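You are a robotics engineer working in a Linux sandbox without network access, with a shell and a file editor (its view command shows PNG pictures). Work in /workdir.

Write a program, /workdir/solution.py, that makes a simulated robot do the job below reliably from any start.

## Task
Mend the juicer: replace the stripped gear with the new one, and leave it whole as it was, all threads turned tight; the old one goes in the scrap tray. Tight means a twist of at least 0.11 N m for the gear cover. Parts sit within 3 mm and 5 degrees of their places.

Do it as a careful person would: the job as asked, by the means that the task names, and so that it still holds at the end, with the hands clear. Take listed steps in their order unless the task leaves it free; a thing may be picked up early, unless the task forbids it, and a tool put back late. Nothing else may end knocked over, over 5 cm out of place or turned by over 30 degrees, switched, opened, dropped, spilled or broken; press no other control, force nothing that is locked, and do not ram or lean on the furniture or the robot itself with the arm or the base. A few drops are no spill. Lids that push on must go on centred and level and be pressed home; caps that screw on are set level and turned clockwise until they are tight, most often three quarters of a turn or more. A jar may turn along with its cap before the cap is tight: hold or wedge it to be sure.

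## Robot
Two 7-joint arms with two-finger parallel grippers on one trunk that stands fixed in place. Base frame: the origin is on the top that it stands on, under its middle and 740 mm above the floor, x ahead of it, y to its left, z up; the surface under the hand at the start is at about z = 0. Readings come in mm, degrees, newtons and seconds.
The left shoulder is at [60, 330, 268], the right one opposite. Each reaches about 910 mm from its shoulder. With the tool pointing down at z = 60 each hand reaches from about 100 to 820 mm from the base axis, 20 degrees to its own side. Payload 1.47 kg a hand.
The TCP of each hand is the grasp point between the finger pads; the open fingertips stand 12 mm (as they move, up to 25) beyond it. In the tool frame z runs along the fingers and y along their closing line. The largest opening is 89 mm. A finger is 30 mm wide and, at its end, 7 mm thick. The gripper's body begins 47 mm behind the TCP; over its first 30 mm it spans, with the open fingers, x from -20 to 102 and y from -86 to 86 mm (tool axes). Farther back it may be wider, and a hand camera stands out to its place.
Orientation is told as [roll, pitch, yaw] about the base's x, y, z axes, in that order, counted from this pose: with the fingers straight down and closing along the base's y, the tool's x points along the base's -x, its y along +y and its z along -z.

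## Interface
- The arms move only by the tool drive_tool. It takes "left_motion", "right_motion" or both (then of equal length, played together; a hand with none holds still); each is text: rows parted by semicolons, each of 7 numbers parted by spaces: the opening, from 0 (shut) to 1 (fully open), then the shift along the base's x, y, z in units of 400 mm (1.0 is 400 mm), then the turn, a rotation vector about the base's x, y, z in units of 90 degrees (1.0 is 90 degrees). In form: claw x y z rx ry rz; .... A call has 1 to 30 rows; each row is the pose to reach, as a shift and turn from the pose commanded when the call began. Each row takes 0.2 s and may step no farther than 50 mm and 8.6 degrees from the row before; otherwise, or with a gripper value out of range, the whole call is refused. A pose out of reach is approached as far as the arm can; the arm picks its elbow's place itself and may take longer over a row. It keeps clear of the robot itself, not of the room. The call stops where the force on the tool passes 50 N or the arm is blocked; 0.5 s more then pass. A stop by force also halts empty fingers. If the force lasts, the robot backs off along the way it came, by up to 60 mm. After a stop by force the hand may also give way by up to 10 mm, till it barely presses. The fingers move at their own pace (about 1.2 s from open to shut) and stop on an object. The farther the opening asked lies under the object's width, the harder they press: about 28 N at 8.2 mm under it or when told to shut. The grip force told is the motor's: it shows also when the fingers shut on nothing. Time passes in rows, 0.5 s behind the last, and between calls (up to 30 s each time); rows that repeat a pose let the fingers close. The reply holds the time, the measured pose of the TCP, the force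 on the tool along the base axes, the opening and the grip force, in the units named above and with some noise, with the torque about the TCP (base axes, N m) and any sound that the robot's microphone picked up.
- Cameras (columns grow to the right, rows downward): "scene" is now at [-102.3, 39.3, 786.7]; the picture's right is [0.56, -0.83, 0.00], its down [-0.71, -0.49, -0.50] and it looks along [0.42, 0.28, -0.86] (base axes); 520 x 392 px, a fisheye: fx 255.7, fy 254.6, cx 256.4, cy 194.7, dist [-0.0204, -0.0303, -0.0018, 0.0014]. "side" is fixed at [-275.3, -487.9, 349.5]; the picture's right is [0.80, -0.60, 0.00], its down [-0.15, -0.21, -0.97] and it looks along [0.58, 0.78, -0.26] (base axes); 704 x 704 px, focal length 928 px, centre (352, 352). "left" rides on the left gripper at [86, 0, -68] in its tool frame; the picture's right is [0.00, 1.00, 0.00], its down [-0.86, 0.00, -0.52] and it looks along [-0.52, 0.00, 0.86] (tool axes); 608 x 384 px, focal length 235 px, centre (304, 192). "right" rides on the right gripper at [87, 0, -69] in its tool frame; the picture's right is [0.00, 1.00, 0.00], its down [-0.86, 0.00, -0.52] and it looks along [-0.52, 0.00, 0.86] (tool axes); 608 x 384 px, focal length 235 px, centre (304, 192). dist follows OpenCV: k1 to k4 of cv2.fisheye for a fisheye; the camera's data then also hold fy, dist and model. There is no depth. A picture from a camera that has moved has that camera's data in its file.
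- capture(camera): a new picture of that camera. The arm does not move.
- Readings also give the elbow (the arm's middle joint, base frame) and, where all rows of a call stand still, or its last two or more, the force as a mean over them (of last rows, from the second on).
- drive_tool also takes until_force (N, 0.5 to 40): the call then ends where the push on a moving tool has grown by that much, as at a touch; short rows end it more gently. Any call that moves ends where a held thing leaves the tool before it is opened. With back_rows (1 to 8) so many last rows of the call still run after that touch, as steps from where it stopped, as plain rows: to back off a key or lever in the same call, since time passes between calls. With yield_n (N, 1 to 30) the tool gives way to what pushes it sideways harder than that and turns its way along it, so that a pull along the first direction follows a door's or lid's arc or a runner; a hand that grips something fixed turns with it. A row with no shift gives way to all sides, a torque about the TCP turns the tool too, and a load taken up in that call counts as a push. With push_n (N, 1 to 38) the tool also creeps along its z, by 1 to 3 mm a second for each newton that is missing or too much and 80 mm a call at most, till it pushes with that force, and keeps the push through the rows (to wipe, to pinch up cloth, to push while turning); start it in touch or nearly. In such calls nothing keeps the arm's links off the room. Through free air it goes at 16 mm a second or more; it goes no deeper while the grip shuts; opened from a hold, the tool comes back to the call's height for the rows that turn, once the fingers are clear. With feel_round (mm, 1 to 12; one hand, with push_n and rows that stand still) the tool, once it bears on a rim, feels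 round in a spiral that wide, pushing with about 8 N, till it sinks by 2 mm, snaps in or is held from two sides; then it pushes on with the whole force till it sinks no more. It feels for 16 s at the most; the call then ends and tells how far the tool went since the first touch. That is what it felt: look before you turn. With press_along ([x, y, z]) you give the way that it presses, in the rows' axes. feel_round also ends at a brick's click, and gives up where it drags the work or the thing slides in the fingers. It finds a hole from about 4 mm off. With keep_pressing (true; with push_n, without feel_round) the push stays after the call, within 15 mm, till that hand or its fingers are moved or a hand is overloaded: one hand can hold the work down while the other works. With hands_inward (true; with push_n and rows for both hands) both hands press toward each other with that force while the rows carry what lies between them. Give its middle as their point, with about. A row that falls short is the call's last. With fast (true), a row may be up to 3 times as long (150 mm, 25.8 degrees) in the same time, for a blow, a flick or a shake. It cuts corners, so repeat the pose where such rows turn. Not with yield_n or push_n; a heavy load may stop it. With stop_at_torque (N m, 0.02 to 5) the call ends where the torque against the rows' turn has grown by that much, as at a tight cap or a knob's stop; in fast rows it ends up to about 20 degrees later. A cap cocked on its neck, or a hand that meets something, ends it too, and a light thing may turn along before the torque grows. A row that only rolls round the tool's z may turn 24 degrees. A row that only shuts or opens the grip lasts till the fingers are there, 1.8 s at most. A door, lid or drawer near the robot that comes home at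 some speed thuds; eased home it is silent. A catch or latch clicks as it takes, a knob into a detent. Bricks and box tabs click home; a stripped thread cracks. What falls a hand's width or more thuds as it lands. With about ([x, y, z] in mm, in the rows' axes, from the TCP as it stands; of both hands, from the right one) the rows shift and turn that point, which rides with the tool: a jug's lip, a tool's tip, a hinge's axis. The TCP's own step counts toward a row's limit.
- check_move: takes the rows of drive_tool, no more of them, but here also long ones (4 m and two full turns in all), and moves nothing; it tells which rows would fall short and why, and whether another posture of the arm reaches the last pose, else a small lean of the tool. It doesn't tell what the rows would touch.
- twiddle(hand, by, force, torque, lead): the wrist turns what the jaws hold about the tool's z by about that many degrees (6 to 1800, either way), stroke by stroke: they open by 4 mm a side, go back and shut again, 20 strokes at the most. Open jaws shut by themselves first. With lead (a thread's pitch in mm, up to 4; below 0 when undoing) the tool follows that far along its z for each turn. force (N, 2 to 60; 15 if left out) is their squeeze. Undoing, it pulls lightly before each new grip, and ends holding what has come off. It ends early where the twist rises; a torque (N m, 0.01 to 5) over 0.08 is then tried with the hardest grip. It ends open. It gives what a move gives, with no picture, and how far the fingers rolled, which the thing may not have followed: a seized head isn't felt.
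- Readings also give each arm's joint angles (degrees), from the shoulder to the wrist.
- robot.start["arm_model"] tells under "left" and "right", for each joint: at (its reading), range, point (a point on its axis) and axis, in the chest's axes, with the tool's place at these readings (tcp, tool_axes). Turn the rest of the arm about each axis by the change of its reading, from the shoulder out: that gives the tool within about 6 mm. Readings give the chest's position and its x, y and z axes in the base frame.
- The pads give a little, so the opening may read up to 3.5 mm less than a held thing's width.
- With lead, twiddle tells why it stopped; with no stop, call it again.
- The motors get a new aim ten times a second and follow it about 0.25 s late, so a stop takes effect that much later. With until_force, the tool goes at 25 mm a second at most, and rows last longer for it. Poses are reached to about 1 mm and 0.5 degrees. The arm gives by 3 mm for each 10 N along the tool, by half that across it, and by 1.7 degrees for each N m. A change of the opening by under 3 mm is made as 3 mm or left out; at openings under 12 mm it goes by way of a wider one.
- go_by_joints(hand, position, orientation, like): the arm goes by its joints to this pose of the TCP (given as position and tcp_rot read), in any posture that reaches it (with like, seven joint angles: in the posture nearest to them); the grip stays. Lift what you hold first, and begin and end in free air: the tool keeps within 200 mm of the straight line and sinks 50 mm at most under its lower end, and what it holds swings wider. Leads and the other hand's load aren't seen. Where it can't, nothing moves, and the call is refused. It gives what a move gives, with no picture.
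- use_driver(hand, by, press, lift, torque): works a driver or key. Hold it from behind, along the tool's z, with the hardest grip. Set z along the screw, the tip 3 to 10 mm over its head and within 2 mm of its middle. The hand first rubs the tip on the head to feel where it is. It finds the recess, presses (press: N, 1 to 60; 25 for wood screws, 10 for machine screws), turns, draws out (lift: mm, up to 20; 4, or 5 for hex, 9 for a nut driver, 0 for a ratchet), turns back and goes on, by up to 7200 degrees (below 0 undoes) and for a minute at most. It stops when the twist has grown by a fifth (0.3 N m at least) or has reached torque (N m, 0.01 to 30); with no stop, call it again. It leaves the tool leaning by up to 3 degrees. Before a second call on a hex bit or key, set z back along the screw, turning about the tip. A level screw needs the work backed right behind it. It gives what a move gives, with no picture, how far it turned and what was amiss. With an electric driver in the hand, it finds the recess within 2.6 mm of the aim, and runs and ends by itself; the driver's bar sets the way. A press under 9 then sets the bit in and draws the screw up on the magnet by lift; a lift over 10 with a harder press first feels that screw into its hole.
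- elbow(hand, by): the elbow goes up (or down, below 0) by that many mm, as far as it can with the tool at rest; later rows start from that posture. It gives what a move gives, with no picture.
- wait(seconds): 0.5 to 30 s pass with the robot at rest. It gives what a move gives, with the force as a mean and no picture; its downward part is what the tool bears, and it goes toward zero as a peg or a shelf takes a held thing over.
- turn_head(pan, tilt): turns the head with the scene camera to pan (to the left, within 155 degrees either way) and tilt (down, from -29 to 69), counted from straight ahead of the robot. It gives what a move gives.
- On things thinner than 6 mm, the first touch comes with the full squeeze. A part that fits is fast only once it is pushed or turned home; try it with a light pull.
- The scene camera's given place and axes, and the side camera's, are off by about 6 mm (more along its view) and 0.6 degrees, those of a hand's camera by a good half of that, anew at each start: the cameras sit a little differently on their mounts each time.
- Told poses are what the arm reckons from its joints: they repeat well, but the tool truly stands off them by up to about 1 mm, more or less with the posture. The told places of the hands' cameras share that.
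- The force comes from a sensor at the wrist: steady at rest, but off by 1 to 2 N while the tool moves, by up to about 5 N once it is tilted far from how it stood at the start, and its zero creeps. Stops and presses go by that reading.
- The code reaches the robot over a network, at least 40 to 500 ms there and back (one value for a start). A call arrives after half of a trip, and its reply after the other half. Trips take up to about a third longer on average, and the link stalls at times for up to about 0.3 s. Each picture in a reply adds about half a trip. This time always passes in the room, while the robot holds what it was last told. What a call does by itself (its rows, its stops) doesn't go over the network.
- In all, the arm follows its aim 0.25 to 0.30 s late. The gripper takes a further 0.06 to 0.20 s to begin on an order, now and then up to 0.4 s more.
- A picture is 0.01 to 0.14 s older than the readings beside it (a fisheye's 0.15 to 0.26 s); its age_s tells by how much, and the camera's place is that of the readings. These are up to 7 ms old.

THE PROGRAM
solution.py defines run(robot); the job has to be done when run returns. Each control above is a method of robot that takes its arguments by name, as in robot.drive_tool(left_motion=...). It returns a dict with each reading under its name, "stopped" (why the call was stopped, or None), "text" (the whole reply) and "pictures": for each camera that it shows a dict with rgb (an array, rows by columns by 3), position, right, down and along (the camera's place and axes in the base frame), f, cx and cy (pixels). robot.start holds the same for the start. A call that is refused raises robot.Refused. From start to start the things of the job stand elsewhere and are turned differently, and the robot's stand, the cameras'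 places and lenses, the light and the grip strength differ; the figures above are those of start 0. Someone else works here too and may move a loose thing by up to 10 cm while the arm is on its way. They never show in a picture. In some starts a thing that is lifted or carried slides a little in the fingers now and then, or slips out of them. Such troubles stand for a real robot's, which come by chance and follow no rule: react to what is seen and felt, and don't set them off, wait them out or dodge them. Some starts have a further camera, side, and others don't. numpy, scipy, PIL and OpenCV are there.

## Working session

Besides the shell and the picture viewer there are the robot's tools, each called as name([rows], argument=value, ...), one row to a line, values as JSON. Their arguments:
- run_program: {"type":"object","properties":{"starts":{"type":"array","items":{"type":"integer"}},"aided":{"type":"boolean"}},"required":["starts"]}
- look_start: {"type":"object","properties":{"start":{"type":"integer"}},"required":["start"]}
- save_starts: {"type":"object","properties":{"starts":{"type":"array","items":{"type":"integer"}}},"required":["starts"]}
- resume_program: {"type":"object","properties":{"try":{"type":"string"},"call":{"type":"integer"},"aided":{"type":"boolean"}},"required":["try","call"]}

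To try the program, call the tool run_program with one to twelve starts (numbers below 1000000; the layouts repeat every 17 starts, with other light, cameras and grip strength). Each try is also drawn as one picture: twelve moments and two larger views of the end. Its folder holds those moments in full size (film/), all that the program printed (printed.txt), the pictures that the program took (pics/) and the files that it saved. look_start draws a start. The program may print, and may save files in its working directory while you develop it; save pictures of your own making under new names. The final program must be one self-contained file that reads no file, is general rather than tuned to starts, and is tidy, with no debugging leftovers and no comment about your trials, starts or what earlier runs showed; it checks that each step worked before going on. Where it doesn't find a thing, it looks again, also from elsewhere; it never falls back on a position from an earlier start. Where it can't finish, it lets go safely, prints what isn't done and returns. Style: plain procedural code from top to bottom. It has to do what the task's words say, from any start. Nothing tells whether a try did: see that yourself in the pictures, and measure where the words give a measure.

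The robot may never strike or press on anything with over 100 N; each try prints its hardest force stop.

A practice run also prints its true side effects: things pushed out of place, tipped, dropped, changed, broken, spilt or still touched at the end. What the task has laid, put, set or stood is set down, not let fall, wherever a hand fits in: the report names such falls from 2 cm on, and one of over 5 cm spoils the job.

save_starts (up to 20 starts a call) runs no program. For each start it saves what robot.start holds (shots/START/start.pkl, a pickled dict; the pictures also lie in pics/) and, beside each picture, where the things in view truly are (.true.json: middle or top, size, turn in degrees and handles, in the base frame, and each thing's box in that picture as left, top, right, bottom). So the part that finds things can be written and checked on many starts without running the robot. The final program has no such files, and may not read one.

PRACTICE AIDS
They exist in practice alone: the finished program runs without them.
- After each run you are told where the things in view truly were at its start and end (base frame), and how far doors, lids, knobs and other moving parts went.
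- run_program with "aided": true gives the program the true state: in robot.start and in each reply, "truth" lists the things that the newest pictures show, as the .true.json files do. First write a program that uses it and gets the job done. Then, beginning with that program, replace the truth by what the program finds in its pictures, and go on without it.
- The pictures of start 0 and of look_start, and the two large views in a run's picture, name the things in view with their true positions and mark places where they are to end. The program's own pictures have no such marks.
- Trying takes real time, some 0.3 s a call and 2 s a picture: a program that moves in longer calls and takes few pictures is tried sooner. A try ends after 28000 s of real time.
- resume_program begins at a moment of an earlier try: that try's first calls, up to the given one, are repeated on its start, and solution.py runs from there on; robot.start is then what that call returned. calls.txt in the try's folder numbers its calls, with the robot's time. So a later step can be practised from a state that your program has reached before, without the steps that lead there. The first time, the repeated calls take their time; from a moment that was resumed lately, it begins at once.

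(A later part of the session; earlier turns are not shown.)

```bash
cd /workdir && cat src/20_vision.py src/30_room.py
```

```text
# ---------------------------------------------------------------- pictures

def make_view(picture, camera):
    """A picture with its camera's pose, its colours sorted into kinds and the fingers blanked."""
    u, _, vt = np.linalg.svd(np.array([picture['right'], picture['down'], picture['along']], float))
    rgb = np.asarray(picture['rgb'], np.float32)
    view = dict(picture, camera=camera, rgb=rgb, axes=u @ vt, at=np.array(picture['position'], float))
    view['clear'] = np.ones(rgb.shape[:2], np.uint8)
    if camera != 'scene':
        opening = NOW[camera + '_width']
        tip = fingertip(opening)
        for side in (-1, 1):
            corners = [(x, side * (opening / 2 + y), z) for x in (-18, 18)
                       for y, z in ((-2, tip + 3), (11, tip + 3), (-2, -30), (22, -20), (55, -47))]
            place, turn = tool_pose(camera)
            blank(view, place + np.array(corners) @ turn.T)
        view['clear'][-14:] = 0
    sort_colours(view)
    return view


def blank(view, points):
    """Marks what lies behind the convex body with these corners as not seen."""
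    pixels = np.clip(project(view, points), -2000, 2000).astype(np.int32)
    cv2.fillConvexPoly(view['clear'], cv2.convexHull(pixels), 0)


def sort_colours(view):
    """Colours are judged against the table's own, which takes out the light and the camera's cast."""
    smooth = cv2.GaussianBlur(view['rgb'], (0, 0), 1.0)
    logs = np.log(smooth + 4)
    tint = np.dstack([logs[..., 1] - logs[..., 0], logs[..., 1] - logs[..., 2], logs.mean(2)])
    lit = smooth[..., 1] > 16
    green = (tint[..., 0] + tint[..., 1]) / 2
    likely = (smooth[..., 1] > 30) & (tint[..., 0] > -0.12) & (abs(tint[..., 0] - tint[..., 1]) < 0.35)
    level = np.percentile(green[likely], 92) if likely.any() else 0.15
    for _ in range(4):
        cloth = likely & (abs(green - level) < 0.04)
        level = green[cloth].mean() if cloth.any() else level
    table = np.median(tint[cloth], axis=0) if cloth.any() else np.array([0.1, 0.2, 4.5])
    red, blue, light = np.moveaxis(tint - table, 2, 0)
    bare = lit & (red + blue > -0.11) & (red > -0.09) & (red < 0.16) & (blue < 0.16)
    grey = ~bare & (abs(red + 0.14) < 0.17) & (abs(blue + 0.08) < 0.2)
    view['is'] = {'table': bare, 'orange': lit & (red < -0.32) & (blue > 0.2),
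                  'red': lit & (red < -0.5) & (blue < 0.2), 'yellow': lit & (red < -0.2) & (blue > 0.14),
                  'grey': grey, 'white': grey & (light > 0.1), 'dark': ~bare & (light < 0.15) & (red > -0.35)}


def project(view, points, mount=None):
    """Pixels of points in the base frame; mount is the camera's offset and turn on its mount."""
    mount = MOUNT[view['camera']] if mount is None else mount
    local = ((points - view['at']) @ view['axes'].T - mount[:3]) @ cv2.Rodrigues(np.radians(mount[3:]))[0]
    depth = np.maximum(local[..., 2], 1.0)
    x, y = local[..., 0] / depth, local[..., 1] / depth
    if view.get('model') == 'fisheye':
        radius = np.hypot(x, y) + 1e-9
        angle = np.arctan(radius)
        scale = angle * (1 + sum(k * angle ** (2 * i + 2) for i, k in enumerate(view['dist']))) / radius
        scale = np.where(angle < 1.15, scale, 1e3)
        x, y = x * scale, y * scale
    pixels = np.stack([view['cx'] + view['f'] * x, view['cy'] + view.get('fy', view['f']) * y], -1) - 0.5
    return np.where(local[..., 2:] > 1.0, pixels, -1e4)


def sample(image, pixels, method=cv2.INTER_LINEAR):
    """The image's values at a two-dimensional array of pixels; zero outside it."""
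    pixels = np.clip(pixels, -1e4, 1e4).astype(np.float32)
    return cv2.remap(image.astype(np.float32), pixels[..., 0], pixels[..., 1], method)


def plane(centre, span, step, z):
    """A square grid of points on a level plane."""
    ticks = np.arange(-round(span / step), round(span / step) + 1) * step
    x, y = np.meshgrid(centre[0] + ticks, centre[1] + ticks, indexing='ij')
    return np.dstack([x, y, np.full(x.shape, float(z))])


def ring(radius, z, count=72):
    angles = np.linspace(0, 2 * np.pi, count, endpoint=False)
    return np.c_[radius * np.cos(angles), radius * np.sin(angles), np.full(count, float(z))]


def patches(view, colour, radius, z, centre, span, around=None):
    """Round patches of a colour on a level plane, best first, as (score, place).

    The score is the share of the colour inside, times the share of other colours (or of around) outside.
    """
    step = max(radius / 8, span / 220)
    grid = plane(centre, span + 1.6 * radius, step, z)
    pixels = project(view, grid)
    seen = sample(view['clear'], pixels)
    inner = sample(view['is'][colour], pixels) * seen
    outer = seen - inner if around is None else sample(view['is'][around], pixels) * seen
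    reach = np.linalg.norm(plane((0, 0), 1.6 * radius + 8, step, 0), axis=2)
    disc = (reach < 0.9 * radius) & (reach >= (0.55 * radius if colour == 'orange' else 0))
    band = (reach > 1.15 * radius + 2) & (reach < 1.5 * radius + 6)
    shares = []
    for layer, kernel in ((inner, disc), (outer, band)):
        kernel = (kernel / kernel.sum()).astype(np.float32)
        shares.append(cv2.filter2D(layer, -1, kernel) / np.maximum(cv2.filter2D(seen, -1, kernel), 0.6))
    score = cv2.GaussianBlur(shares[0] * shares[1], (0, 0), 1.5)
    score[np.linalg.norm(grid[..., :2] - centre[:2], axis=2) > span] = 0
    peaks = (score == ndimage.maximum_filter(score, int(2 * radius / step) | 1)) & (score > 0.2)
    return sorted(zip(score[peaks], grid[peaks]), key=lambda peak: -peak[0])


def outline(view, shape, foot):
    """Points on a part's visible contours (from its foot), their outward normals in the picture, and signs."""
    points, normals, signs = [], [], []
    for sign, rings in shape:
        body = np.vstack([ring(*each) for each in rings])
        pixels = project(view, foot + body)
        hull = cv2.convexHull(pixels.astype(np.float32), returnPoints=False)[:, 0]
        hull = np.r_[hull, hull[0]]
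        sides = np.diff(pixels[hull], axis=0)
        lengths = np.linalg.norm(sides, axis=1) + 1e-9
        walked = np.r_[0, np.cumsum(lengths)]
        count = int(np.clip(walked[-1] / 3, 12, 110))
        stops = (np.arange(count) + 0.5) / count * walked[-1]
        side = np.searchsorted(walked, stops) - 1
        share = ((stops - walked[side]) / lengths[side])[:, None]
        points.append(body[hull[side]] * (1 - share) + body[hull[side + 1]] * share)
        normals.append(np.c_[sides[side, 1], -sides[side, 0]] / lengths[side, None])
        signs.append(np.full(count, sign))
    return np.vstack(points), np.vstack(normals), np.concatenate(signs)


def edge_strength(view, pixels, normals, signs):
    """How strongly the picture changes along the normals: darker outward for sign 1, lighter for -1."""
    if 'slopes' not in view:
        smooth = np.sqrt(cv2.GaussianBlur(view['rgb'], (0, 0), 0.7) + 6)
        view['slopes'] = [cv2.Sobel(smooth, cv2.CV_32F, 1 - axis, axis, ksize=1) for axis in (0, 1)]
    change = sum(sample(view['slopes'][axis], pixels, cv2.INTER_CUBIC) * normals[:, None, None, axis]
                 for axis in (0, 1))
    signed = -change.mean(2) * signs[:, None]
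    either = np.sqrt((change ** 2).mean(2))
    return np.where(signs[:, None] == 0, either, np.maximum(signed, 0))


def edge_points(view, shape, foot, reach, mount=None):
    """The picture's edges near a part's contours: model points, normals, edge pixels, and how many were sought."""
    points, normals, signs = outline(view, shape, foot)
    pixels = project(view, foot + points, mount)
    offsets = np.arange(-reach - 0.5, reach + 0.51, 0.25)
    probes = pixels[:, None] + normals[:, None] * offsets[None, :, None]
    seen = sample(view['clear'], probes).min(1) > 0.99
    strength = edge_strength(view, probes, normals, signs)
    best = strength.argmax(1)
    good = seen & (best > 0) & (best < len(offsets) - 1) & (strength.max(1) > 0.15)
    before, at, after = (strength[good, best[good] + k] for k in (-1, 0, 1))
    shift = offsets[best[good]] + 0.125 * (before - after) / np.minimum(before - 2 * at + after, -1e-6)
    edges = pixels[good] + normals[good] * shift[:, None]
    return points[good], normals[good], edges, max(seen.sum(), 0.5 * len(seen))


def misfit(view, foot, edges, mount=None):
    points, normals, pixels, _ = edges
    return ((project(view, foot + points, mount) - pixels) * normals).sum(1)


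def fit_part(view, shape, foot, span=10.0, rise=0.0):
    """Fits a part's contours near a place, its height within about rise: (share of the contour found, foot)."""
    points, normals, signs = outline(view, shape, foot)
    best = -1
    for lift in np.arange(-(rise // 3), rise // 3 + 1) * 3:
        places = plane(foot, span, max(0.8, span / 14), foot[2] + lift).reshape(-1, 3)
        pixels = project(view, places[None] + points[:, None])
        support = np.tanh(edge_strength(view, pixels, normals, signs) / 0.8) * sample(view['clear'], pixels)
        if support.mean(0).max() > best:
            best, found = support.mean(0).max(), places[support.mean(0).argmax()]
    give = np.array([0.01, 0.01, 1 / max(rise, 0.01)])
    for reach in (2.5, 1.5):
        edges = edge_points(view, shape, found, reach)
        if len(edges[0]) < 12:
            return 0.0, found
        found = least_squares(lambda place: np.r_[misfit(view, place, edges), (place - foot) * give],
                              found, loss='soft_l1', f_scale=0.3).x
    return (abs(misfit(view, found, edges)) < 0.9).sum() / edges[3], found


# ---------------------------------------------------------------- free space

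def carve(view):
    """Nothing stands in a line of sight that ends on bare table: that bounds the height of things under it."""
    bare = cv2.morphologyEx(view['is']['table'] * view['clear'], cv2.MORPH_OPEN, np.ones((3, 3), np.uint8))
    pieces, _ = ndimage.label(bare)
    bare = bare * (np.bincount(pieces.ravel())[pieces] > 400)
    for z in LEVELS[:-1]:
        if z < view['at'][2] - 20:
            free = sample(bare, project(view, ROOM['grid'] + [0, 0, z])) > 0.99
            ROOM['top'][free] = np.minimum(ROOM['top'][free], z)
    ROOM.pop('gaps', None)


def signed_distance(free):
    inside, outside = (cv2.distanceTransform(side.astype(np.uint8), cv2.DIST_L2, 5) for side in (free, ~free))
    return np.clip(inside - outside, -200, 200) * CELL


def room_gaps():
    """For each level, the distance to things that may be taller; last, the distance to the table's edge."""
    if 'gaps' not in ROOM:
        top = ROOM['top']
        pieces, count = ndimage.label(top == 0)
        large = np.flatnonzero(np.bincount(pieces.ravel())[1:] * CELL ** 2 > 15000) + 1
        table = np.zeros(top.shape, np.uint8)
        if len(large):
            corners = np.argwhere(np.isin(pieces, large))[:, ::-1].astype(np.int32)
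            cv2.fillConvexPoly(table, cv2.convexHull(corners), 1)
        known = table == 0
        for place, radius in ROOM['known']:
            known |= apart(ROOM['grid'], place) < radius
        layers = [(top == 0) & (table > 0)] + [(top <= z) | known for z in LEVELS[1:]] + [table > 0]
        ROOM['gaps'] = np.array([signed_distance(layer) for layer in layers])
    return ROOM['gaps']


def gap_at(layer, points):
    cells = np.round((points[..., :2] - ROOM['grid'][0, 0, :2]) / CELL).astype(int).clip(0, len(ROOM['grid']) - 1)
    return room_gaps()[layer, cells[..., 0], cells[..., 1]]


def on_juicer(name):
    return name == 'base' or (name in PLACES and PLACES[name][2] > 40)


def clearance(points, ignore=()):
    """The level distance from points to the nearest thing that may reach up to them."""
    gap = gap_at(np.searchsorted(LEVELS, points[..., 2], 'right').clip(1, len(LEVELS)) - 1, points)
    posts = [(place, PARTS[name]['radius'], place[2] + PARTS[name]['height'] + 10)
             for name, place in PLACES.items() if name not in ignore and name != HELD.get('name')]
    if 'handle' in ROOM and 'jug' not in ignore and HELD.get('name') != 'jug':
        posts.append((PLACES['jug'] + HANDLE_GRIP * heading(ROOM['handle']), 18, PLACES['jug'][2] + 60))
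    pan = heading(NOW['head pan, tilt'][0])
    posts += [(np.zeros(3), 50, 75), (55 * pan, 32, 110), (-75 * pan, 40, 110), (-15 * pan, 35, np.inf)]
    posts += [(shoulder, 70, np.inf) for shoulder in SHOULDER.values()]
    for place, radius, top in posts:
        gap = np.where(points[..., 2] < top, np.minimum(gap, apart(points, place) - radius), gap)
    return gap


def hand_discs(places, yaws, opening):
    """The underside of the hand, and of what it holds, at these poses: middles of level discs, and radii."""
    discs = [(0, 0, -47, 50), (55, 0, -47, 25), (82, 0, -47, 25)]
    for side in (-1, 1):
        discs += [(0, side * (opening / 2 + 3), fingertip(opening), 17), (0, side * (opening / 2 + 24), -15, 20)]
    if HELD:
        discs.append((*HELD['foot'], PARTS[HELD['name']]['radius']))
    x, y, z, radii = np.array(discs, float).T
    cos, sin = np.cos(np.radians(yaws))[..., None], np.sin(np.radians(yaws))[..., None]
    offsets = np.stack(np.broadcast_arrays(-x * cos - y * sin, y * cos - x * sin, -z), -1)
    return places[..., None, :] + offsets, radii


def hand_clearance(places, yaws, opening, ignore=()):
    middles, radii = hand_discs(places, yaws, opening)
    return (clearance(middles, ignore) - radii).min(-1)


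def pose_cost(places, yaws, opening, ignore=()):
    """How unfit these poses are: near things, over the table's edge (a wall may be there), or far round."""
    hand = NOW['hand']
    middles, radii = hand_discs(places, yaws, opening)
    near = np.maximum(25 - hand_clearance(places, yaws, opening, ignore), 0)
    over = np.maximum(20 - (gap_at(-1, middles) - radii).min(-1), 0)
    twist = abs(wrist_angle(hand, places, yaws))
    return near + near ** 2 / 10 + 0.4 * over + twist / 30 + np.maximum(twist - 140, 0)


def highest_reach(hand, place):
    return 21 + np.sqrt(max(640 ** 2 - (apart(place, SHOULDER[hand]) - 76) ** 2, 0))


def route(place, yaw, opening):
    """Stops that lead to a pose: up as far as needed to pass over things, across, and down."""
    hand = NOW['hand']
    here, yaw_here = AIM[hand]['place'], AIM[hand]['yaw']
    yaw = unwound(hand, place, yaw)
    shares = np.linspace(0, 1, 41)
    lowest = min(here[2], place[2])
    ceiling = max(lowest, min(highest_reach(hand, here), highest_reach(hand, place), 380))
    heights = np.arange(lowest, ceiling + 1, 8)
    starts, ends = (np.array([at_height(end, max(end[2], z)) for z in heights]) for end in (here, place))
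    ways = starts[:, None] + (ends - starts)[:, None] * shares[:, None]
    widest = max(opening, AIM[hand]['opening'])
    gaps = hand_clearance(ways, yaw_here + (yaw - yaw_here) * shares, widest).min(1)
    level = np.argmax(gaps >= min(12, gaps.max() - 2))
    return [(starts[level], yaw_here), (ends[level], yaw), (place, yaw)]


def hand_opening():
    return PARTS[HELD['name']]['width'] if HELD else AIM[NOW['hand']]['opening']


def travel(place, yaw, opening=None):
    """Brings the working hand to a pose, over whatever lies between."""
    stopped = drive(route(place, yaw, hand_opening() if opening is None else opening), opening)
    if stopped:
        raise Trouble('the hand was stopped on its way: ' + stopped)


def choose_pose(options, over, opening, ignore=(), extra_cost=0.0):
    """The best of these (place, yaw) that the arm can come down to from that height, or None."""
    places, yaws = (np.array(column, float) for column in zip(*options))
    costs = pose_cost(places, yaws, opening, ignore) + extra_cost
    for _ in range(6):
        best = np.argmin(costs)
        if not np.isfinite(costs[best]):
            break
        stops = route(at_height(places[best], over), yaws[best], opening)
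        if first_refused(stops + [(places[best], stops[-1][1])], opening) is None:
            return places[best], yaws[best]
        costs[(apart(places, places[best]) < 60) & (abs(wrap(yaws - yaws[best])) < 25)] = np.inf
    return None


def clear_the_way(place):
    """Turns the head's foot away from a place near it, and draws the hand back into open space."""
    hand = NOW['hand']
    side = bearing(np.zeros(3), place)
    if apart(place, np.zeros(3)) < 220 and abs(wrap(side - NOW['head pan, tilt'][0])) < 65:
        order('turn_head', pan=float(side - np.sign(side) * 75), tilt=60.0)
    middle = (at_height(place, 0) + SHOULDER[hand] + 420 * heading(INWARD[hand] * 40)) / 2
    middle = at_height(middle, max(hand_height(), 260))
    drive(route(middle, bearing(SHOULDER[hand], middle) + 180, hand_opening()))


def reach_pose(options, over, opening, ignore=(), extra_cost=0.0):
    """Like choose_pose, but makes room if there is no way at first."""
    pose = choose_pose(options, over, opening, ignore, extra_cost)
    if pose is None:
        clear_the_way(options[0][0])
        pose = choose_pose(options, over, opening, ignore, extra_cost)
    if pose is None:
        raise Trouble('the hand cannot get there')
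    return pose


def hand_place(foot, yaw):
    """Where the TCP has to be for the held part's foot to be at this place."""
    return foot - orientation(0, 0, yaw) @ HELD['foot']


def free_spots(name):
    """Poses that set the held part down on bare table, and what speaks against each."""
    hand, part = NOW['hand'], PARTS[name]
    feet = ROOM['grid'][::3, ::3].reshape(-1, 3)
    room = clearance(feet) - part['radius']
    for other, space in (('base', 85), ('new gear', 55), ('old gear', 55), ('tray', 75)):
        if other in PLACES and other != name:
            room = np.minimum(room, apart(feet, PLACES[other]) - space - part['radius'])
    hands = SHOULDER if name in SMALL_GEARS else [hand]
    reach = np.array([apart(feet, SHOULDER[each]) for each in hands])
    feet, room = (column[(room > 6) & (reach > 260).all(0) & (reach < 640).all(0) & (feet[:, 0] > 60)]
                  for column in (feet, room))
    if not len(feet):
        raise Trouble('no bare table in reach for the ' + name)
    here = AIM[hand]['place']
    shares = np.linspace(0.15, 1, 18)[:, None]
    way = clearance(at_height(here, 190) + (feet - at_height(here, 0))[:, None] * shares, list(PLACES)).min(1)
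    costs = (1.5 * np.maximum(30 - room, 0) + apart(feet, PLACES['base']) / 12
             + 0.6 * np.maximum(part['radius'] + 45 - way, 0) + 0.2 * np.maximum(130 - gap_at(-1, feet), 0))
    options, extra = [], []
    for i in np.argsort(costs)[:250]:
        for yaw in AIM[hand]['yaw'] + np.arange(-150, 181, 30):
            place = hand_place(feet[i], yaw)
            if 250 < apart(place, SHOULDER[hand]) < 640:
                options.append((place + [0, 0, 0.5], yaw))
                extra.append(costs[i] + abs(wrap(yaw - AIM[hand]['yaw'])) / 20)
    return options, np.array(extra)


def park(hand):
    """Lifts an arm high to its own side and turns its shoulder's housing away from the work."""
    working, NOW['hand'] = NOW.get('hand'), hand
    outward = -INWARD[hand] * bearing(SHOULDER[hand], AIM[hand]['place'])
    high = at_height(SHOULDER[hand] + 340 * heading(-INWARD[hand] * outward), 580)
    aim = AIM[hand]
    drive([(at_height(aim['place'], max(aim['place'][2], min(380, highest_reach(hand, aim['place'])))), aim['yaw']),
           (high, aim['yaw'])], pace=45)
    swings = np.arange(outward, 76, 5)
    tips = np.array([SHOULDER[hand] + 350 * heading(-INWARD[hand] * swing) for swing in swings]).reshape(-1, 3)
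    outward = max(swings[(gap_at(-1, tips) > 90) | (swings < 15)], default=outward)
    go_to_posture(hand, [-150, 5, min(150 - outward, 170), 52, 0, 128, np.clip(NOW[hand + '_joint angles'][6], -160, 160)])
    NOW['hand'] = working


def change_hands():
    """Parks the working arm and brings the other one out."""
    park(NOW['hand'])
    hand = NOW['hand'] = 'left' if NOW['hand'] == 'right' else 'right'
    joints = NOW[hand + '_joint angles']
    go_to_posture(hand, [joints[0] + joints[2], -8, 0, 62, 0, 127, joints[6]])
    front = at_height(SHOULDER[hand] + 400 * heading(INWARD[hand] * 30), 380)
    yaw = unwound(hand, front, bearing(SHOULDER[hand], front) + 180)
    drive([(at_height(front, 540), yaw), (front, yaw)], pace=45)
```

```bash
cd /workdir && cat src/40_finding.py
```

```text
# ---------------------------------------------------------------- finding things

def look(camera=None):
    """A new view from a camera; that of the working hand if none is named."""
    camera = camera or NOW['hand']
    view = make_view(order('capture', camera=camera)['pictures'][camera], camera)
    if HELD and camera == NOW['hand']:
        part = PARTS[HELD['name']]
        view['whole'] = dict(view, clear=view['clear'].copy())
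        blank(view, held_foot() + np.vstack([ring(part['radius'] + 8, z, 24) for z in (-8, part['height'])]))
    carve(view)
    return view


def held_foot():
    place, turn = tool_pose(NOW['hand'])
    return place + turn @ HELD['foot']


def sightings(view, name, foot_z, centre, span):
    """Places in a view that have the colour and size of a thing, best first, as (score, foot)."""
    colour, radius, z = PARTS[name]['patch']
    alone = foot_z < 40 and colour in ('white', 'grey', 'dark')
    found = patches(view, colour, radius, foot_z + z, centre, span, 'table' if alone else None)
    if name == 'jug' and foot_z > 40 and ('cone' not in PLACES or on_juicer('cone')):
        cones = [sample(view['is']['white'], project(view, place + ring(10, 19))[None]).mean() for _, place in found]
        found = sorted(((score * (0.4 + cone), place) for (score, place), cone in zip(found, cones)),
                       key=lambda sighting: -sighting[0])
    return [(score, at_height(place, foot_z)) for score, place in found
            if min(apart(place, shoulder) for shoulder in SHOULDER.values()) > 100]


def recognise(view, name, near, span=130.0):
    """The foot of a part that stands upright at the height of near and within span of it, or None."""
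    part = PARTS[name]
    colour, radius, z = part['patch']
    best, found = 0.5, None
    for guess in [near] + [foot for _, foot in sightings(view, name, near[2], near, span)[:3]]:
        share, foot = fit_part(view, part['shape'], guess, 12.0)
        pixels = project(view, foot + ring(0.72 * radius, z))[None]
        coloured = (sample(view['is'][colour], pixels) * sample(view['clear'], pixels)).sum()
        if share > best and coloured > 0.5 * sample(view['clear'], pixels).sum():
            best, found = share, foot
        if best > 0.7:
            break
    return gear_bore(view, found) if found is not None and name in SMALL_GEARS else found


def gear_bore(view, foot):
    """A small gear's foot, made exact by the dark bore in its top."""
    for _ in range(3):
        grid = plane(foot, 4, 0.25, foot[2] + BORE_HEIGHT)
        light = sample(view['rgb'].mean(2), project(view, grid))
        near = apart(grid, foot) < 3.6
        weights = np.maximum((light[near].min() + np.percentile(light[near], 70)) / 2 - light, 0) * near + 1e-9 * near
        foot = at_height((grid * weights[..., None]).sum((0, 1)) / weights.sum(), foot[2])
    return foot


def pin_direction(view, base):
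    """The way from the open juicer's axis to the small gear's pin, told by the brass pinion beside it; or None."""
    found = [place for _, place in patches(view, 'yellow', 4.6, 65, base, 45) if abs(apart(place, base) - 33.4) < 3]
    if len(found) != 1:
        return None
    grid = plane(found[0], 7, 0.5, 65)
    brass = sample(view['is']['yellow'], project(view, grid)) * (apart(grid, found[0]) < 7)
    return bearing(base, (grid * brass[..., None]).sum((0, 1)) / brass.sum()) - PINION_ANGLE


def search(name, foot_z, views):
    """Looks for a thing all over the table, in these views and then from other places. Gives its rough foot."""
    middle = np.array([300.0, 0.0, 0.0])
    for more in [views] + [None] * len(LOOKOUTS):
        if more is None:
            more = look_round()
        found = [(score, foot) for view in more for score, foot in sightings(view, name, foot_z, middle, 520)
                 if score > 0.57 and gap_at(-1, foot) > 0
                 and all(apart(foot, PLACES[other]) > 0.9 * PARTS[other]['radius'] for other in PLACES if other != name)]
        if found:
            return max(found, key=lambda sighting: sighting[0])[1]
    raise Trouble('the %s is nowhere to be seen' % name)


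LOOKOUTS = ((35, 420, 0), (5, 400, -45), (60, 450, 45), (-25, 400, 0))


def look_round():
    """Views from the next of some high places over the table."""
    hand = NOW['hand']
    swing, reach, pan = LOOKOUTS[ROOM['lookouts'] % len(LOOKOUTS)]
    ROOM['lookouts'] += 1
    place = at_height(SHOULDER[hand] + reach * heading(INWARD[hand] * swing), 380)
    if gap_at(-1, place) > 60 or swing > 0:
        drive(route(place, INWARD[hand] * swing + 180, hand_opening()))
    if ROOM['lookouts'] > 1:
        order('turn_head', pan=float(INWARD[hand] * pan), tilt=60.0)
    return [look('scene'), look()]


def handle_direction(view, foot):
    """The way that the jug's handle points, or None."""
    angles = np.arange(0, 360, 0.5)
    bar = np.array([[heading(angle) * radius + [0, 0, z] for radius, z in HANDLE_LINE] for angle in angles])
    pixels = project(view, foot + bar)
    open_view = dict(view, clear=view['clear'].copy())
    blank(open_view, foot + np.vstack([ring(63, 51), ring(63, 73)]))
    seen = sample(open_view['clear'], pixels)
    share = (sample(view['is']['orange'], pixels) * seen).sum(1) / np.maximum(seen.sum(1), 3)
    share = ndimage.gaussian_filter1d(share, 2, mode='wrap')
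    narrow = share - (np.roll(share, 24) + np.roll(share, -24)) / 2
    peak = np.argmax(ndimage.uniform_filter1d(narrow, 9, mode='wrap'))
    if narrow[peak] < 0.45:
        return None
    around = np.arange(peak - 16, peak + 17)
    weights = np.maximum(share[around % len(angles)] - 0.3, 0)
    return wrap(0.5 * (around @ weights) / weights.sum())


HANDLE_LINE = ((72, 41), (77, 41), (82, 40), (87, 38), (91, 35), (94, 30), (95, 24))


def look_height(name, foot):
    """A height of the TCP from which a part is seen whole in front of the fingers."""
    top = foot[2] + PARTS[name]['height']
    if foot[2] > 40 or name == 'base':
        top = max(PLACES[each][2] + PARTS[each]['height'] for each in PLACES if on_juicer(each))
    return max(foot[2] + PARTS[name]['patch'][2] + 95, top + 45, 160 if name == 'base' else 0)


def stack():
    return [name for name in PARTS if on_juicer(name)]


def note_place(name, foot):
    """Notes where a part was seen. If the juicer was shifted, all that is on it went along."""
    if name in PLACES and on_juicer(name) and apart(foot, PLACES[name]) > 4 and name in ('base', 'cover', 'jug'):
        shift = at_height(foot - PLACES[name], 0)
        for each in stack():
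            PLACES[each] = PLACES[each] + shift
    PLACES[name] = foot


def hover_over(name, opening, low):
    """Brings the hand over a part, turned so that it has room to go down to low from there."""
    foot = PLACES[name]
    hand = NOW['hand']
    over = look_height(name, foot)
    ignore = stack() if on_juicer(name) else [name]
    yaws = AIM[hand]['yaw'] + np.arange(-165, 181, 15)
    liked = ROOM['yaws'].get('base' if on_juicer(name) else name, AIM[hand]['yaw'])
    options = [(at_height(foot, low), yaw) for yaw in np.r_[liked, yaws]]
    turning = np.array([abs(wrap(yaw - liked)) / 25 + 3 * (i > 0) for i, (_, yaw) in enumerate(options)])
    _, yaw = reach_pose(options, over, opening, ignore, turning)
    ROOM['yaws']['base' if on_juicer(name) else name] = yaw
    travel(at_height(foot, over), yaw, opening)


def examine(name, opening, low):
    """Goes over a part and fixes its place by the hand's camera. Gives the view, or None if it is not there."""
    for _ in range(4):
        if apart(AIM[NOW['hand']]['place'], PLACES[name]) > 12 or hand_height() < look_height(name, PLACES[name]) - 8:
            hover_over(name, opening, low)
        view = look()
        foot = recognise(view, name, PLACES[name])
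        if foot is None:
            hand = NOW['hand']
            set_height(min(hand_height() + 110, highest_reach(hand, AIM[hand]['place'])))
            foot = recognise(look(), name, PLACES[name], 200)
            if foot is None:
                return None
            note_place(name, foot)
            hover_over(name, opening, low)
            continue
        note_place(name, foot)
        if apart(foot, AIM[NOW['hand']]['place']) < 20:
            return view
    return None


def calibrate(name):
    """Finds how the hand's camera sits on its mount, from views of one part from several sides and heights."""
    hand, shape = NOW['hand'], PARTS[name]['shape']
    for _ in range(3):
        if examine(name, 40, look_height(name, PLACES[name])) is None:
            return False
        foot, yaw = PLACES[name], AIM[hand]['yaw']
        low = look_height(name, foot)
        high = min(low + 70, highest_reach(hand, foot) - 5)
        turns = [turn for turn in (-100, -70, -40, 40, 70, 100)
                 if abs(wrist_angle(hand, foot, yaw) - turn) < 160
                 and hand_clearance(at_height(foot, low), np.array(yaw + turn), 40, stack()) > 0]
        views = []
        for turn, z, aside in ((0, low, 0), (min(turns, default=0), low, 0), (0.5 * min(turns, default=0), high, 35),
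                               (0.5 * max(turns, default=0), high, -35), (max(turns, default=0), low, 0)):
            drive([(at_height(foot + aside * heading(yaw + turn + 90), z), yaw + turn)])
            view = look()
            share, seen = fit_part(view, shape, foot, 16.0, 9.0)
            if share > 0.5:
                views.append((view, edge_points(view, shape, seen, 2.0)))
        guess = np.r_[MOUNT[hand], foot[:2]]
        give = np.r_[[0.2] * 3, [2.0] * 3, 0, 0]
        for _ in range(2 if len(views) > 2 else 0):
            guess = least_squares(lambda x: np.concatenate(
                [misfit(view, at_height(x[6:], foot[2]), edges, x[:6]) for view, edges in views] + [x * give]),
                guess, loss='soft_l1', f_scale=0.3).x
            MOUNT[hand], PLACES[name] = guess[:6], at_height(guess[6:], foot[2])
            views = [(view, edge_points(view, shape, PLACES[name], 1.5)) for view, _ in views]
        shares = [(abs(misfit(view, PLACES[name], edges)) < 0.9).sum() / edges[3] for view, edges in views]
        if len(shares) > 2 and min(shares) > 0.55:
            return True
        MOUNT[hand] = np.zeros(6)
    return False
```

```bash
cd /workdir && cat src/50_job.py dev/hooks.py dev/lg.sh dev/vt.py
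```

```text
# ---------------------------------------------------------------- handling the parts

def grip_height(name):
    foot = PLACES[name]
    return max(foot[2] + PARTS[name]['grip'], COVER_GRIP if name == 'cover' and on_juicer(name) else 0)


def top_under_hand(name):
    return max(PLACES[each][2] + PARTS[each]['height'] for each in (stack() if on_juicer(name) else [name]))


def over_handle():
    """Brings the hand over the jug's handle, in line with it. Gives the TCP's place for the grip."""
    hand, opening = NOW['hand'], PARTS['jug']['opening']
    for _ in range(3):
        foot, handle = PLACES['jug'], ROOM['handle']
        place = at_height(foot + HANDLE_GRIP * heading(handle), grip_height('jug'))
        over = look_height('jug', foot)
        ignore = stack() if on_juicer('jug') else ['jug']
        _, yaw = reach_pose([(place, handle), (place, handle + 180)], over, opening, ignore, np.array([0, 15]))
        inside = abs(wrap(yaw - handle)) < 90
        travel(at_height(foot + (50 if inside else 10) * heading(handle), over), yaw, opening)
        view = look()
        seen = recognise(view, 'jug', foot)
        direction = None if seen is None else handle_direction(view, seen)
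        if direction is None:
            raise Trouble('the jug\'s handle is not to be seen')
        note_place('jug', seen)
        ROOM['handle'] = direction
        if abs(wrap(direction - handle)) < 8 and apart(seen, foot) < 20:
            return (at_height(seen + HANDLE_GRIP * heading(direction), place[2]),
                    AIM[hand]['yaw'] + wrap(direction - handle))
    raise Trouble('the jug does not stay in its place')


def grip(name):
    """Finds a part, comes down round it and shuts the fingers on it."""
    hand, part = NOW['hand'], PARTS[name]
    if name == 'jug':
        place, yaw = over_handle()
    else:
        if examine(name, part['opening'], grip_height(name)) is None:
            raise Trouble('the %s is not where it was' % name)
        place, yaw = at_height(PLACES[name], grip_height(name)), AIM[hand]['yaw']
    above = min(top_under_hand(name) + fingertip(part['opening']) + 6, AIM[hand]['place'][2])
    drive([(at_height(place, AIM[hand]['place'][2]), yaw), (at_height(place, above), yaw)], part['opening'])
    if name in SMALL_GEARS:
        landed = feel_down(place[2] - 3, 2.0, 2.5)
        arrived = landed and hand_height() < place[2] + 3.5
    else:
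        arrived = not feel_down(place[2], 5.0, 4.0)
    if not arrived:
        raise Trouble('the fingers met something on their way round the ' + name)
    shut_on(name)


def shut_on(name):
    width = set_fingers(0)
    if abs(width - PARTS[name]['width']) > 3.5:
        raise Trouble('the fingers did not shut on the ' + name)
    place, turn = tool_pose(NOW['hand'])
    HELD.update(name=name, foot=(PLACES[name] - place) @ turn * [1, 0, 1])


def check_hold():
    name = HELD['name']
    if abs(NOW[NOW['hand'] + '_width'] - PARTS[name]['width']) > 3.5:
        raise Trouble('the %s left the fingers' % name)


def lift():
    """Draws the held part straight up, off whatever it sits on."""
    name = HELD['name']
    below = [PLACES[each][2] + PARTS[each]['height'] for each in stack() if each != name] if on_juicer(name) else []
    stopped = set_height(max(below + [PLACES[name][2]]) + 14 + HELD['foot'][2], pace=12.0)
    check_hold()
    if stopped:
        raise Trouble('the %s does not come up: %s' % (name, stopped))


def let_go(foot_z):
    """Opens the fingers round the part where it stands, and draws them up off it."""
    name = HELD['name']
    PLACES[name] = at_height(held_foot(), foot_z)
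    if name == 'jug':
        ROOM['handle'] = bearing(PLACES[name], AIM[NOW['hand']]['place'])
    set_fingers(PARTS[name]['opening'])
    HELD.clear()
    set_height(look_height(name, PLACES[name]), pace=20.0)


def set_down(place, yaw, floor):
    """Carries the held part to a pose at which it stands on a level floor, and leaves it there."""
    name = HELD['name']
    travel(place + [0, 0, 18], yaw)
    check_hold()
    touched = feel_down(place[2] - 8)
    if not touched or hand_height() > place[2] + 11:
        raise Trouble('the %s did not come to stand' % name)
    let_go(floor)


def put_aside():
    options, costs = free_spots(HELD['name'])
    set_down(*reach_pose(options, options[0][0][2] + 60, hand_opening(), (), costs), 0.0)


def stroke_range(place, opening):
    """The yaws between which the hand can turn over the cover: the best stretch, half a turn at the most."""
    hand = NOW['hand']
    yaw = AIM[hand]['yaw']
    ends = []
    for way in (-1, 1):
        turns = way * np.arange(15, 200, 15)
        turns = turns[abs(wrist_angle(hand, place, yaw) - turns) < 168]
        stops = [(place, yaw)] + [(place, yaw + turn) for turn in turns]
        refused = first_refused(stops, opening)
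        turns = np.r_[0, turns][:None if refused is None else max(refused - 1, 1)]
        gaps = hand_clearance(np.tile(place, (len(turns), 1)), yaw + turns, opening, stack())
        tight = np.flatnonzero(gaps < min(8, gaps[0] - 2))
        ends.append(turns[tight[0] - 1] if len(tight) else turns[-1])
    middle = np.clip(wrist_angle(hand, place, yaw), ends[0], ends[1])
    start = max(ends[0], min(middle - 97.5, ends[1] - 195))
    end = min(ends[1], start + 195)
    if end - start < 30:
        raise Trouble('there is no room to turn the cover')
    return yaw + start, yaw + end


def regrip_cover(yaw):
    """Opens the fingers, turns the hand to this yaw and shuts them on the cover's knob again, centred."""
    hand, opening = NOW['hand'], PARTS['cover']['opening']
    if HELD:
        PLACES['cover'] = held_foot()
        set_fingers(opening)
        HELD.clear()
    height = max(COVER_GRIP, PLACES['cover'][2] + PARTS['cover']['grip'] - 2)
    drive([(at_height(AIM[hand]['place'], height), AIM[hand]['yaw'])], settle=0)
    if drive([(AIM[hand]['place'], yaw)], turn_pace=22.0):
        raise Trouble('the hand cannot turn over the cover')
    share, foot = fit_part(look(), PARTS['cover']['shape'], PLACES['cover'], 6.0, 2.0)
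    if share < 0.5:
        raise Trouble('the cover is not under the hand')
    note_place('cover', foot)
    drive([(at_height(foot, height), yaw)])
    shut_on('cover')


def unscrew():
    """Turns the gripped cover back, stroke by stroke, till a light pull takes it off."""
    hand = NOW['hand']
    start, end = stroke_range(AIM[hand]['place'], PARTS['cover']['opening'])
    while ROOM['undone'] < THREAD_TURN + 400:
        if ROOM['undone'] > THREAD_TURN:
            height = AIM[hand]['place'][2]
            if not set_height(height + 6, pace=1.0, until_force=3.0) and NOW[hand + '_force'][2] > -3:
                return
            set_height(height)
        if end - AIM[hand]['yaw'] < 0.8 * (end - start):
            regrip_cover(start)
        place, yaw = AIM[hand]['place'], AIM[hand]['yaw']
        stroke = min(end - yaw, max(THREAD_TURN + 25 - ROOM['undone'], 90))
        stopped = drive([(place + [0, 0, THREAD_LEAD * stroke / 360], yaw + stroke)], stop_at_torque=0.8)
        ROOM['undone'] += AIM[hand]['yaw'] - yaw
        check_hold()
        if stopped:
            raise Trouble('the cover does not turn: ' + stopped)
    raise Trouble('the cover does not come off')


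def screw_tight():
    """Turns the cover, which rests on its thread, stroke by stroke till the twist is that of a tight one."""
    hand = NOW['hand']
    start, end = stroke_range(AIM[hand]['place'], PARTS['cover']['opening'])
    turned = 0.0
    while turned < THREAD_TURN + 450:
        if AIM[hand]['yaw'] - start < 0.3 * (end - start):
            regrip_cover(end)
        yaw, loose = AIM[hand]['yaw'], NOW[hand + '_moment'][2]
        near = turned + yaw - start > THREAD_TURN - 60
        stopped = drive([(AIM[hand]['place'], start)], turn_pace=4.0 if near else 7.5, settle=0,
                        push_n=4.0, stop_at_torque=TIGHTEN_TO)
        turned += yaw - AIM[hand]['yaw']
        check_hold()
        if stopped:
            twist = NOW[hand + '_moment'][2] - loose
            if turned < THREAD_TURN - 120:
                raise Trouble('the cover jams before it is home')
            return twist
    raise Trouble('the cover does not get tight')


def top_of_juicer():
    """The uppermost wide part of the juicer: the one by which it is found."""
    return next(name for name in ('jug', 'cover', 'base') if on_juicer(name) and name != HELD.get('name'))


def seat_of(name):
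    """Where a part's foot belongs."""
    axis = PLACES['base' if name == 'jug' and not on_juicer('cover') else top_of_juicer()]
    if name == 'new gear':
        axis = axis + PIN_RADIUS * heading(ROOM['pin'])
    return at_height(axis, PARTS[name]['seat'] + (THREAD_LEAD * THREAD_TURN / 360 if name == 'cover' else 0))


def look_at_seat(yaw, over):
    """With a part in the hand, makes sure of where the juicer stands."""
    top = top_of_juicer()
    for _ in range(2):
        foot = PLACES[top]
        travel(at_height(foot + 60 * heading(yaw), over), yaw)
        check_hold()
        view = look()
        seen = recognise(view, top, foot)
        if seen is None:
            return
        note_place(top, seen)
        if apart(seen, foot) < 15:
            return


def bring_to_seat():
    """Carries the held part to the juicer and lowers it home over its pin or shaft."""
    hand, name = NOW['hand'], HELD['name']
    top = max(PLACES[each][2] + PARTS[each]['height'] for each in stack())
    over = top + 14 + HELD['foot'][2]
    if name == 'jug':
        yaws = [ROOM['pin'] + (0 if HELD['foot'][0] > 0 else 180)]
    else:
        yaws = ROOM['yaws']['base'] + np.arange(0, 360, 15)
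    costs = np.array([abs(wrap(yaw - yaws[0])) / 25 + 3 * (i > 0) for i, yaw in enumerate(yaws)])
    _, yaw = reach_pose([(hand_place(seat_of(name), yaw), yaw) for yaw in yaws], over, hand_opening(), stack(), costs)
    if name != 'jug':
        look_at_seat(yaw, max(over, look_height(top_of_juicer(), PLACES[top_of_juicer()])))
    place = hand_place(seat_of(name), yaw)
    travel(at_height(place, over), yaw)
    check_hold()
    for _ in range(3):
        touched = feel_down(place[2] - 6)
        check_hold()
        if touched and hand_height() < place[2] + 6:
            return
        if not touched:
            break
        aim = AIM[hand]
        drive([(aim['place'], aim['yaw'])], feel_round=4.0, push_n=6.0)
        check_hold()
        if hand_height() < place[2] + 4:
            return
    raise Trouble('the %s does not go home' % name)


def take_off(name):
    grip(name)
    if name == 'cover':
        unscrew()
    lift()
    if name == 'old gear':
        into_tray()
    else:
        put_aside()
        if examine(name, PARTS[name]['opening'], grip_height(name)) is None:
            raise Trouble('the %s does not stand where it was put' % name)


def into_tray():
    hand = NOW['hand']
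    yaws = AIM[hand]['yaw'] + np.arange(-165, 181, 15)
    for _ in range(3):
        floor = at_height(PLACES['tray'], TRAY_FLOOR)
        place, yaw = reach_pose([(hand_place(floor, yaw), yaw) for yaw in yaws], 170, hand_opening(), ['tray'],
                                abs(wrap(yaws - yaws[0] - 165)) / 25)
        travel(at_height(place + 25 * heading(yaw), 170), yaw)
        check_hold()
        found = sightings(look(), 'tray', 0, floor, 160)
        PLACES['tray'] = found[0][1] if found and found[0][0] > 0.57 else search('tray', 0, [look('scene')])
        if apart(PLACES['tray'], floor) < 30:
            break
    set_down(hand_place(at_height(PLACES['tray'], TRAY_FLOOR), yaw), yaw, TRAY_FLOOR)


def put_on(name):
    grip(name)
    lift()
    bring_to_seat()
    if name == 'cover':
        PLACES['cover'] = held_foot()
        screw_tight()
    let_go(PARTS[name]['seat'])
    if examine(name, PARTS[name]['opening'], grip_height(name)) is None:
        raise Trouble('the %s does not sit right' % name)


def awkwardness(hand, place):
    reach = apart(place, SHOULDER[hand])
    return max(320 - reach, 0) + 4 * max(reach - 645, 0) + abs(reach - 480) / 50


def can_fetch(hand, place):
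    return 180 < apart(place, SHOULDER[hand]) < 690


def survey(robot):
    """Finds the juicer, the new gear and the tray, picks the hand for the job and parks the other one."""
    views = [make_view(robot.start['pictures'][camera], camera) for camera in ('scene', 'left', 'right')]
    for view in views:
        carve(view)
    NOW['hand'] = min(SHOULDER, key=lambda hand: abs(AIM[hand]['place'][1]))
    juicer = search('jug', PARTS['jug']['seat'], views)
    for name in ('base', 'drive gear', 'cover', 'jug', 'cone'):
        PLACES[name] = at_height(juicer, PARTS[name]['seat'])
    ROOM['known'].append((juicer, 85))
    NOW['hand'] = min(SHOULDER, key=lambda hand: awkwardness(hand, juicer))
    park('left' if NOW['hand'] == 'right' else 'right')
    views.append(look('scene'))
    if not calibrate('jug'):
        raise Trouble('the juicer is not to be made out from close by')
    for name in stack():
        PLACES[name] = at_height(PLACES['jug'], PARTS[name]['seat'])
    views = views[-1:] + [look()]
    ROOM['handle'] = handle_direction(views[-1], PLACES['jug'])
    for name in ('new gear', 'tray'):
        PLACES[name] = search(name, 0, views)
        ROOM['known'].append((PLACES[name], PARTS[name]['radius'] + 12))
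    ROOM.pop('gaps', None)


def open_base():
    view = examine('base', 22, 93)
    found = sightings(view, 'old gear', 62, PLACES['base'], 50)
    PLACES['old gear'] = recognise(view, 'old gear', found[0][1], 10)
    ROOM['pin'] = bearing(PLACES['base'], PLACES['old gear'])


def mend(robot):
    survey(robot)
    if not can_fetch(NOW['hand'], PLACES['new gear']):
        change_hands()
        calibrate('new gear')
        grip('new gear')
        lift()
        put_aside()
        change_hands()
    for name in ('cone', 'jug', 'cover', 'drive gear'):
        take_off(name)
    open_base()
    take_off('old gear')
    for name in ('new gear', 'drive gear', 'cover', 'jug', 'cone'):
        put_on(name)


def run(robot):
    for table in (NOW, AIM, ROOM, PLACES, HELD):
        table.clear()
    NOW.update(robot.start, robot=robot)
    MOUNT.update({camera: np.zeros(6) for camera in ('scene', 'left', 'right')})
    for hand in SHOULDER:
        place, turn = tool_pose(hand)
        AIM[hand] = dict(place=place, turn=turn, yaw=NOW[hand + '_tcp_rot'][2], opening=FULL_OPENING)
    grid = plane((250, 0), 800, CELL, 0)
    ROOM.update(grid=grid, top=np.full(grid.shape[:2], float(LEVELS[-1])), known=[], yaws={}, lookouts=0, undone=0.0)
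    try:
        mend(robot)
    except Trouble as trouble:
        print('Not done:', trouble)


# ================= development hooks =================
import pickle, time, traceback, sys
DEV = dict(n=0, calls=0, log=open('log.txt', 'w'), truth={}, depth=0, stack=[], cpu=0)
TRUE = {'base': 'juicer base', 'old gear': 'stripped gear', 'new gear': 'new gear', 'drive gear': 'drive gear', 'cover': 'gear cover', 'jug': 'strainer', 'cone': 'juicing cone', 'tray': 'scrap tray'}
def dlog(*a):
    print(*a, file=DEV['log']); DEV['log'].flush()
def fmt(x):
    if isinstance(x, dict): return '{..}'
    if isinstance(x, np.ndarray): return '[' + ' '.join('%.1f' % v for v in x.ravel()[:6]) + ']'
    if isinstance(x, (float, np.floating)): return '%.2f' % x
    if isinstance(x, (list, tuple)): return '(' + ' '.join(fmt(v) for v in x[:4]) + ')'
    return str(x)[:70]
_order = order
def order(control, **kw):
    r = _order(control, **kw); DEV['calls'] += 1
    DEV['last'] = r
    if 'clock' in r: DEV['clock'] = r['clock']
    h = NOW.get('hand') or 'right'
    ex = [l for l in r['text'].split('\n') if not l.startswith(('left_', 'right_', 'clock', 'chest', 'head')) and 'joints allow' not in l and 'as much as was asked' not in l]
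    opts = {k: (v if not isinstance(v, str) or len(v) < 12 else v.count(';') + 1) for k, v in kw.items()}
    if control in ('capture', 'check_move'):
        dlog('   ' * DEV['depth'] + '#%d %s' % (DEV['calls'], control), ' | '.join(ex)[:200] if control != 'capture' else 'v%03d' % DEV['n'])
    else:
        dlog('   ' * DEV['depth'] + '#%d t%.1f %s' % (DEV['calls'], DEV['clock'], control[:5]), fmt(list(opts.items())), NOW[h + '_position'], NOW[h + '_tcp_rot'], 'F', NOW[h + '_force'], 'M', NOW[h + '_moment'], 'w', NOW[h + '_width'], 'J7', NOW[h + '_joint angles'][6], ' | '.join(ex)[:260])
    for t in r.get('truth') or []:
        if 'centre' not in t: continue
        key = t['name']
        if key in TRUE.values() or key == 'juice jug' or 'gear' in key and 'planet' not in key and key not in ('ring gear', 'gear board'):
            old = DEV['truth'].get(key); now = (np.array(t['centre']), t['tilt'], t['yaw'], t['foot_top_z'][0])
            held = TRUE.get(HELD.get('name')) == key or (HELD.get('name') == 'jug' and key == 'juice jug')
            if held and control == 'drive_tool':
                p, R = tool_pose(h); dlog('   ' * DEV['depth'] + '      H', key, 'in tool', fmt((now[0] - p) @ R), 'tilt', t['tilt'], 'footz', now[3])
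            elif not held and (old is None or np.linalg.norm(now[0] - old[0]) > 1.5 or abs(now[1] - old[1]) > 1 or abs(wrap(now[2] - old[2])) > 3):
                dlog('   ' * DEV['depth'] + '      T', key, fmt(now[0]), 'tilt', t['tilt'], 'yaw', t['yaw'], 'footz', now[3], '' if old is None else 'moved %.0f' % np.linalg.norm(now[0] - old[0]))
            else: continue
            DEV['truth'][key] = now
    if control == 'capture':
        cam = kw['camera']
        pickle.dump(dict(pic=r['pictures'][cam], camera=cam, truth=r.get('truth'), mount=MOUNT[cam].copy(), places={k: v.copy() for k, v in PLACES.items()}, held=dict(HELD), stack=list(DEV['stack']), handle=ROOM.get('handle'), pin=ROOM.get('pin'),
                         now={k: v for k, v in NOW.items() if k.startswith(('left_', 'right_', 'head', 'hand'))}), open('v%03d.pkl' % DEV['n'], 'wb'))
        DEV['n'] += 1
    return r
def traced(name, loud=False, quiet=False):
    f = globals().get(name)
    if f is None: return
    def g(*a, **k):
        label = name + ' ' + ' '.join(fmt(x) for x in a if isinstance(x, (str, float, int, np.ndarray)))
        if not quiet: dlog('   ' * DEV['depth'] + '> ' + label)
        DEV['depth'] += 1; DEV['stack'].append(label)
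        try:
            out = f(*a, **k)
        except BaseException as e:
            if not getattr(e, 'told', 0):
                e.told = 1; dlog('   ' * DEV['depth'] + '!! ' + repr(e)); print('t%.0f #%d' % (DEV.get('clock', 0), DEV['calls']), '!!', '/'.join(s.split(' [')[0].strip() for s in DEV['stack'])[-90:], str(e)[:110])
            raise
        finally:
            DEV['depth'] -= 1; DEV['stack'].pop()
        extra = ''
        if name == 'recognise' and out is not None:
            t = [t for t in DEV['last'].get('truth') or [] if t['name'] == TRUE[a[1]]]
            if t: extra = 'err ' + fmt(out[:2] - t[0]['centre'][:2])
        if name == 'calibrate': extra = fmt(MOUNT[NOW['hand']])
        if out is not None or quiet: dlog('   ' * DEV['depth'] + '< ' + label + ' = ' + fmt(out), extra)
        return out
    globals()[name] = g
for n in 'survey park change_hands calibrate take_off put_on grip lift put_aside set_down let_go unscrew screw_tight regrip_cover into_tray bring_to_seat look_at_seat examine search over_handle open_base clear_the_way look_round stroke_range recover find_again stand_up set_free measure_held'.split(): traced(n)
for n in 'recognise fit_part handle_direction pin_direction'.split(): traced(n, quiet=True)
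_run = run
def run(robot):
    t = time.time(); DEV['clock'] = 0
    try: _run(robot)
    except Exception: print(traceback.format_exc()[-700:]); dlog(traceback.format_exc())
    pickle.dump(ROOM.get('top'), open('top.pkl', 'wb'))
    print('end', DEV['calls'], 'calls', DEV['n'], 'pics', round(time.time() - t), 's real; cpu', round(time.process_time()))
#!/bin/bash
# lg.sh run start [from-call] [lines]
f=/workdir/runs/$1_start$2/log.txt
sed -e "s/^ *//" -e "s/(\(left\|right\)_motion /(/" -e "s/, / /g" -e 's/-0\.0\b/0/g' -e 's/\.0\b//g' $f | grep -v '^< fit_part' | awk -v s="#${3:-1} " 'index($0,s)==1{p=1} p' | head -${4:-80} | cut -c1-${5:-210}
import pickle,sys,glob,json
for f in ['00_head','10_motion','20_vision','30_room','40_finding']: exec(open(f'/workdir/src/{f}.py').read())
CAL0=np.load('/workdir/dev/cal0.npy')[:6]
MOUNT.update(scene=np.zeros(6),left=np.zeros(6),right=CAL0)
def load(f):
    """old: '007/e0'; new: 'runs/015_start3/v012.pkl'"""
    if f.endswith('.pkl'):
        d=pickle.load(open(f,'rb')); NOW.update(d['now']); cam=d['camera']
        v=make_view(d['pic'],cam); v['dev']=d; MOUNT[cam]=d['mount']; v['name']=f.split('/')[-2][:3]+'s'+f.split('/')[-2].split('start')[1]+'/'+f.split('/')[-1][:-4]
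    else:
        d=pickle.load(open('runs/'+f.replace('/','_start0/')+'.pkl','rb')); NOW.update(d['r']); MOUNT['right']=CAL0
        v=make_view(d['pic'],'right'); v['name']=f
    v['truth']={t['name']:t for t in d['truth'] or []}
    return v
def draw(v,shape,foot,size=230,sc=2,mask=True):
    im=v['rgb'][:,:,::-1].astype(np.uint8).copy()
    if mask: im[v['clear']==0,0]=90
    im=cv2.resize(im,None,fx=sc,fy=sc,interpolation=cv2.INTER_CUBIC)
    P,_,_=outline(v,shape,foot); px=project(v,foot+P)
    for u in px: cv2.circle(im,tuple(int(k) for k in np.round((u+.5)*sc-.5)),1,(255,0,255),-1)
    c=(px.min(0)+px.max(0))/2*sc; c=np.clip(c,size*0.6,[im.shape[1]-size*.6,im.shape[0]-size*.6])
    im=cv2.getRectSubPix(im,(size*2,size*2),(int(c[0])+.5,int(c[1])+.5)); cv2.putText(im,v['name'],(4,14),0,.5,(0,255,255)); return im
def sheet(ims,cols=4,out='pics/a.png'):
    while len(ims)%cols: ims.append(ims[0]*0)
    cv2.imwrite(out,np.vstack([np.hstack(ims[i:i+cols]) for i in range(0,len(ims),cols)]))
```

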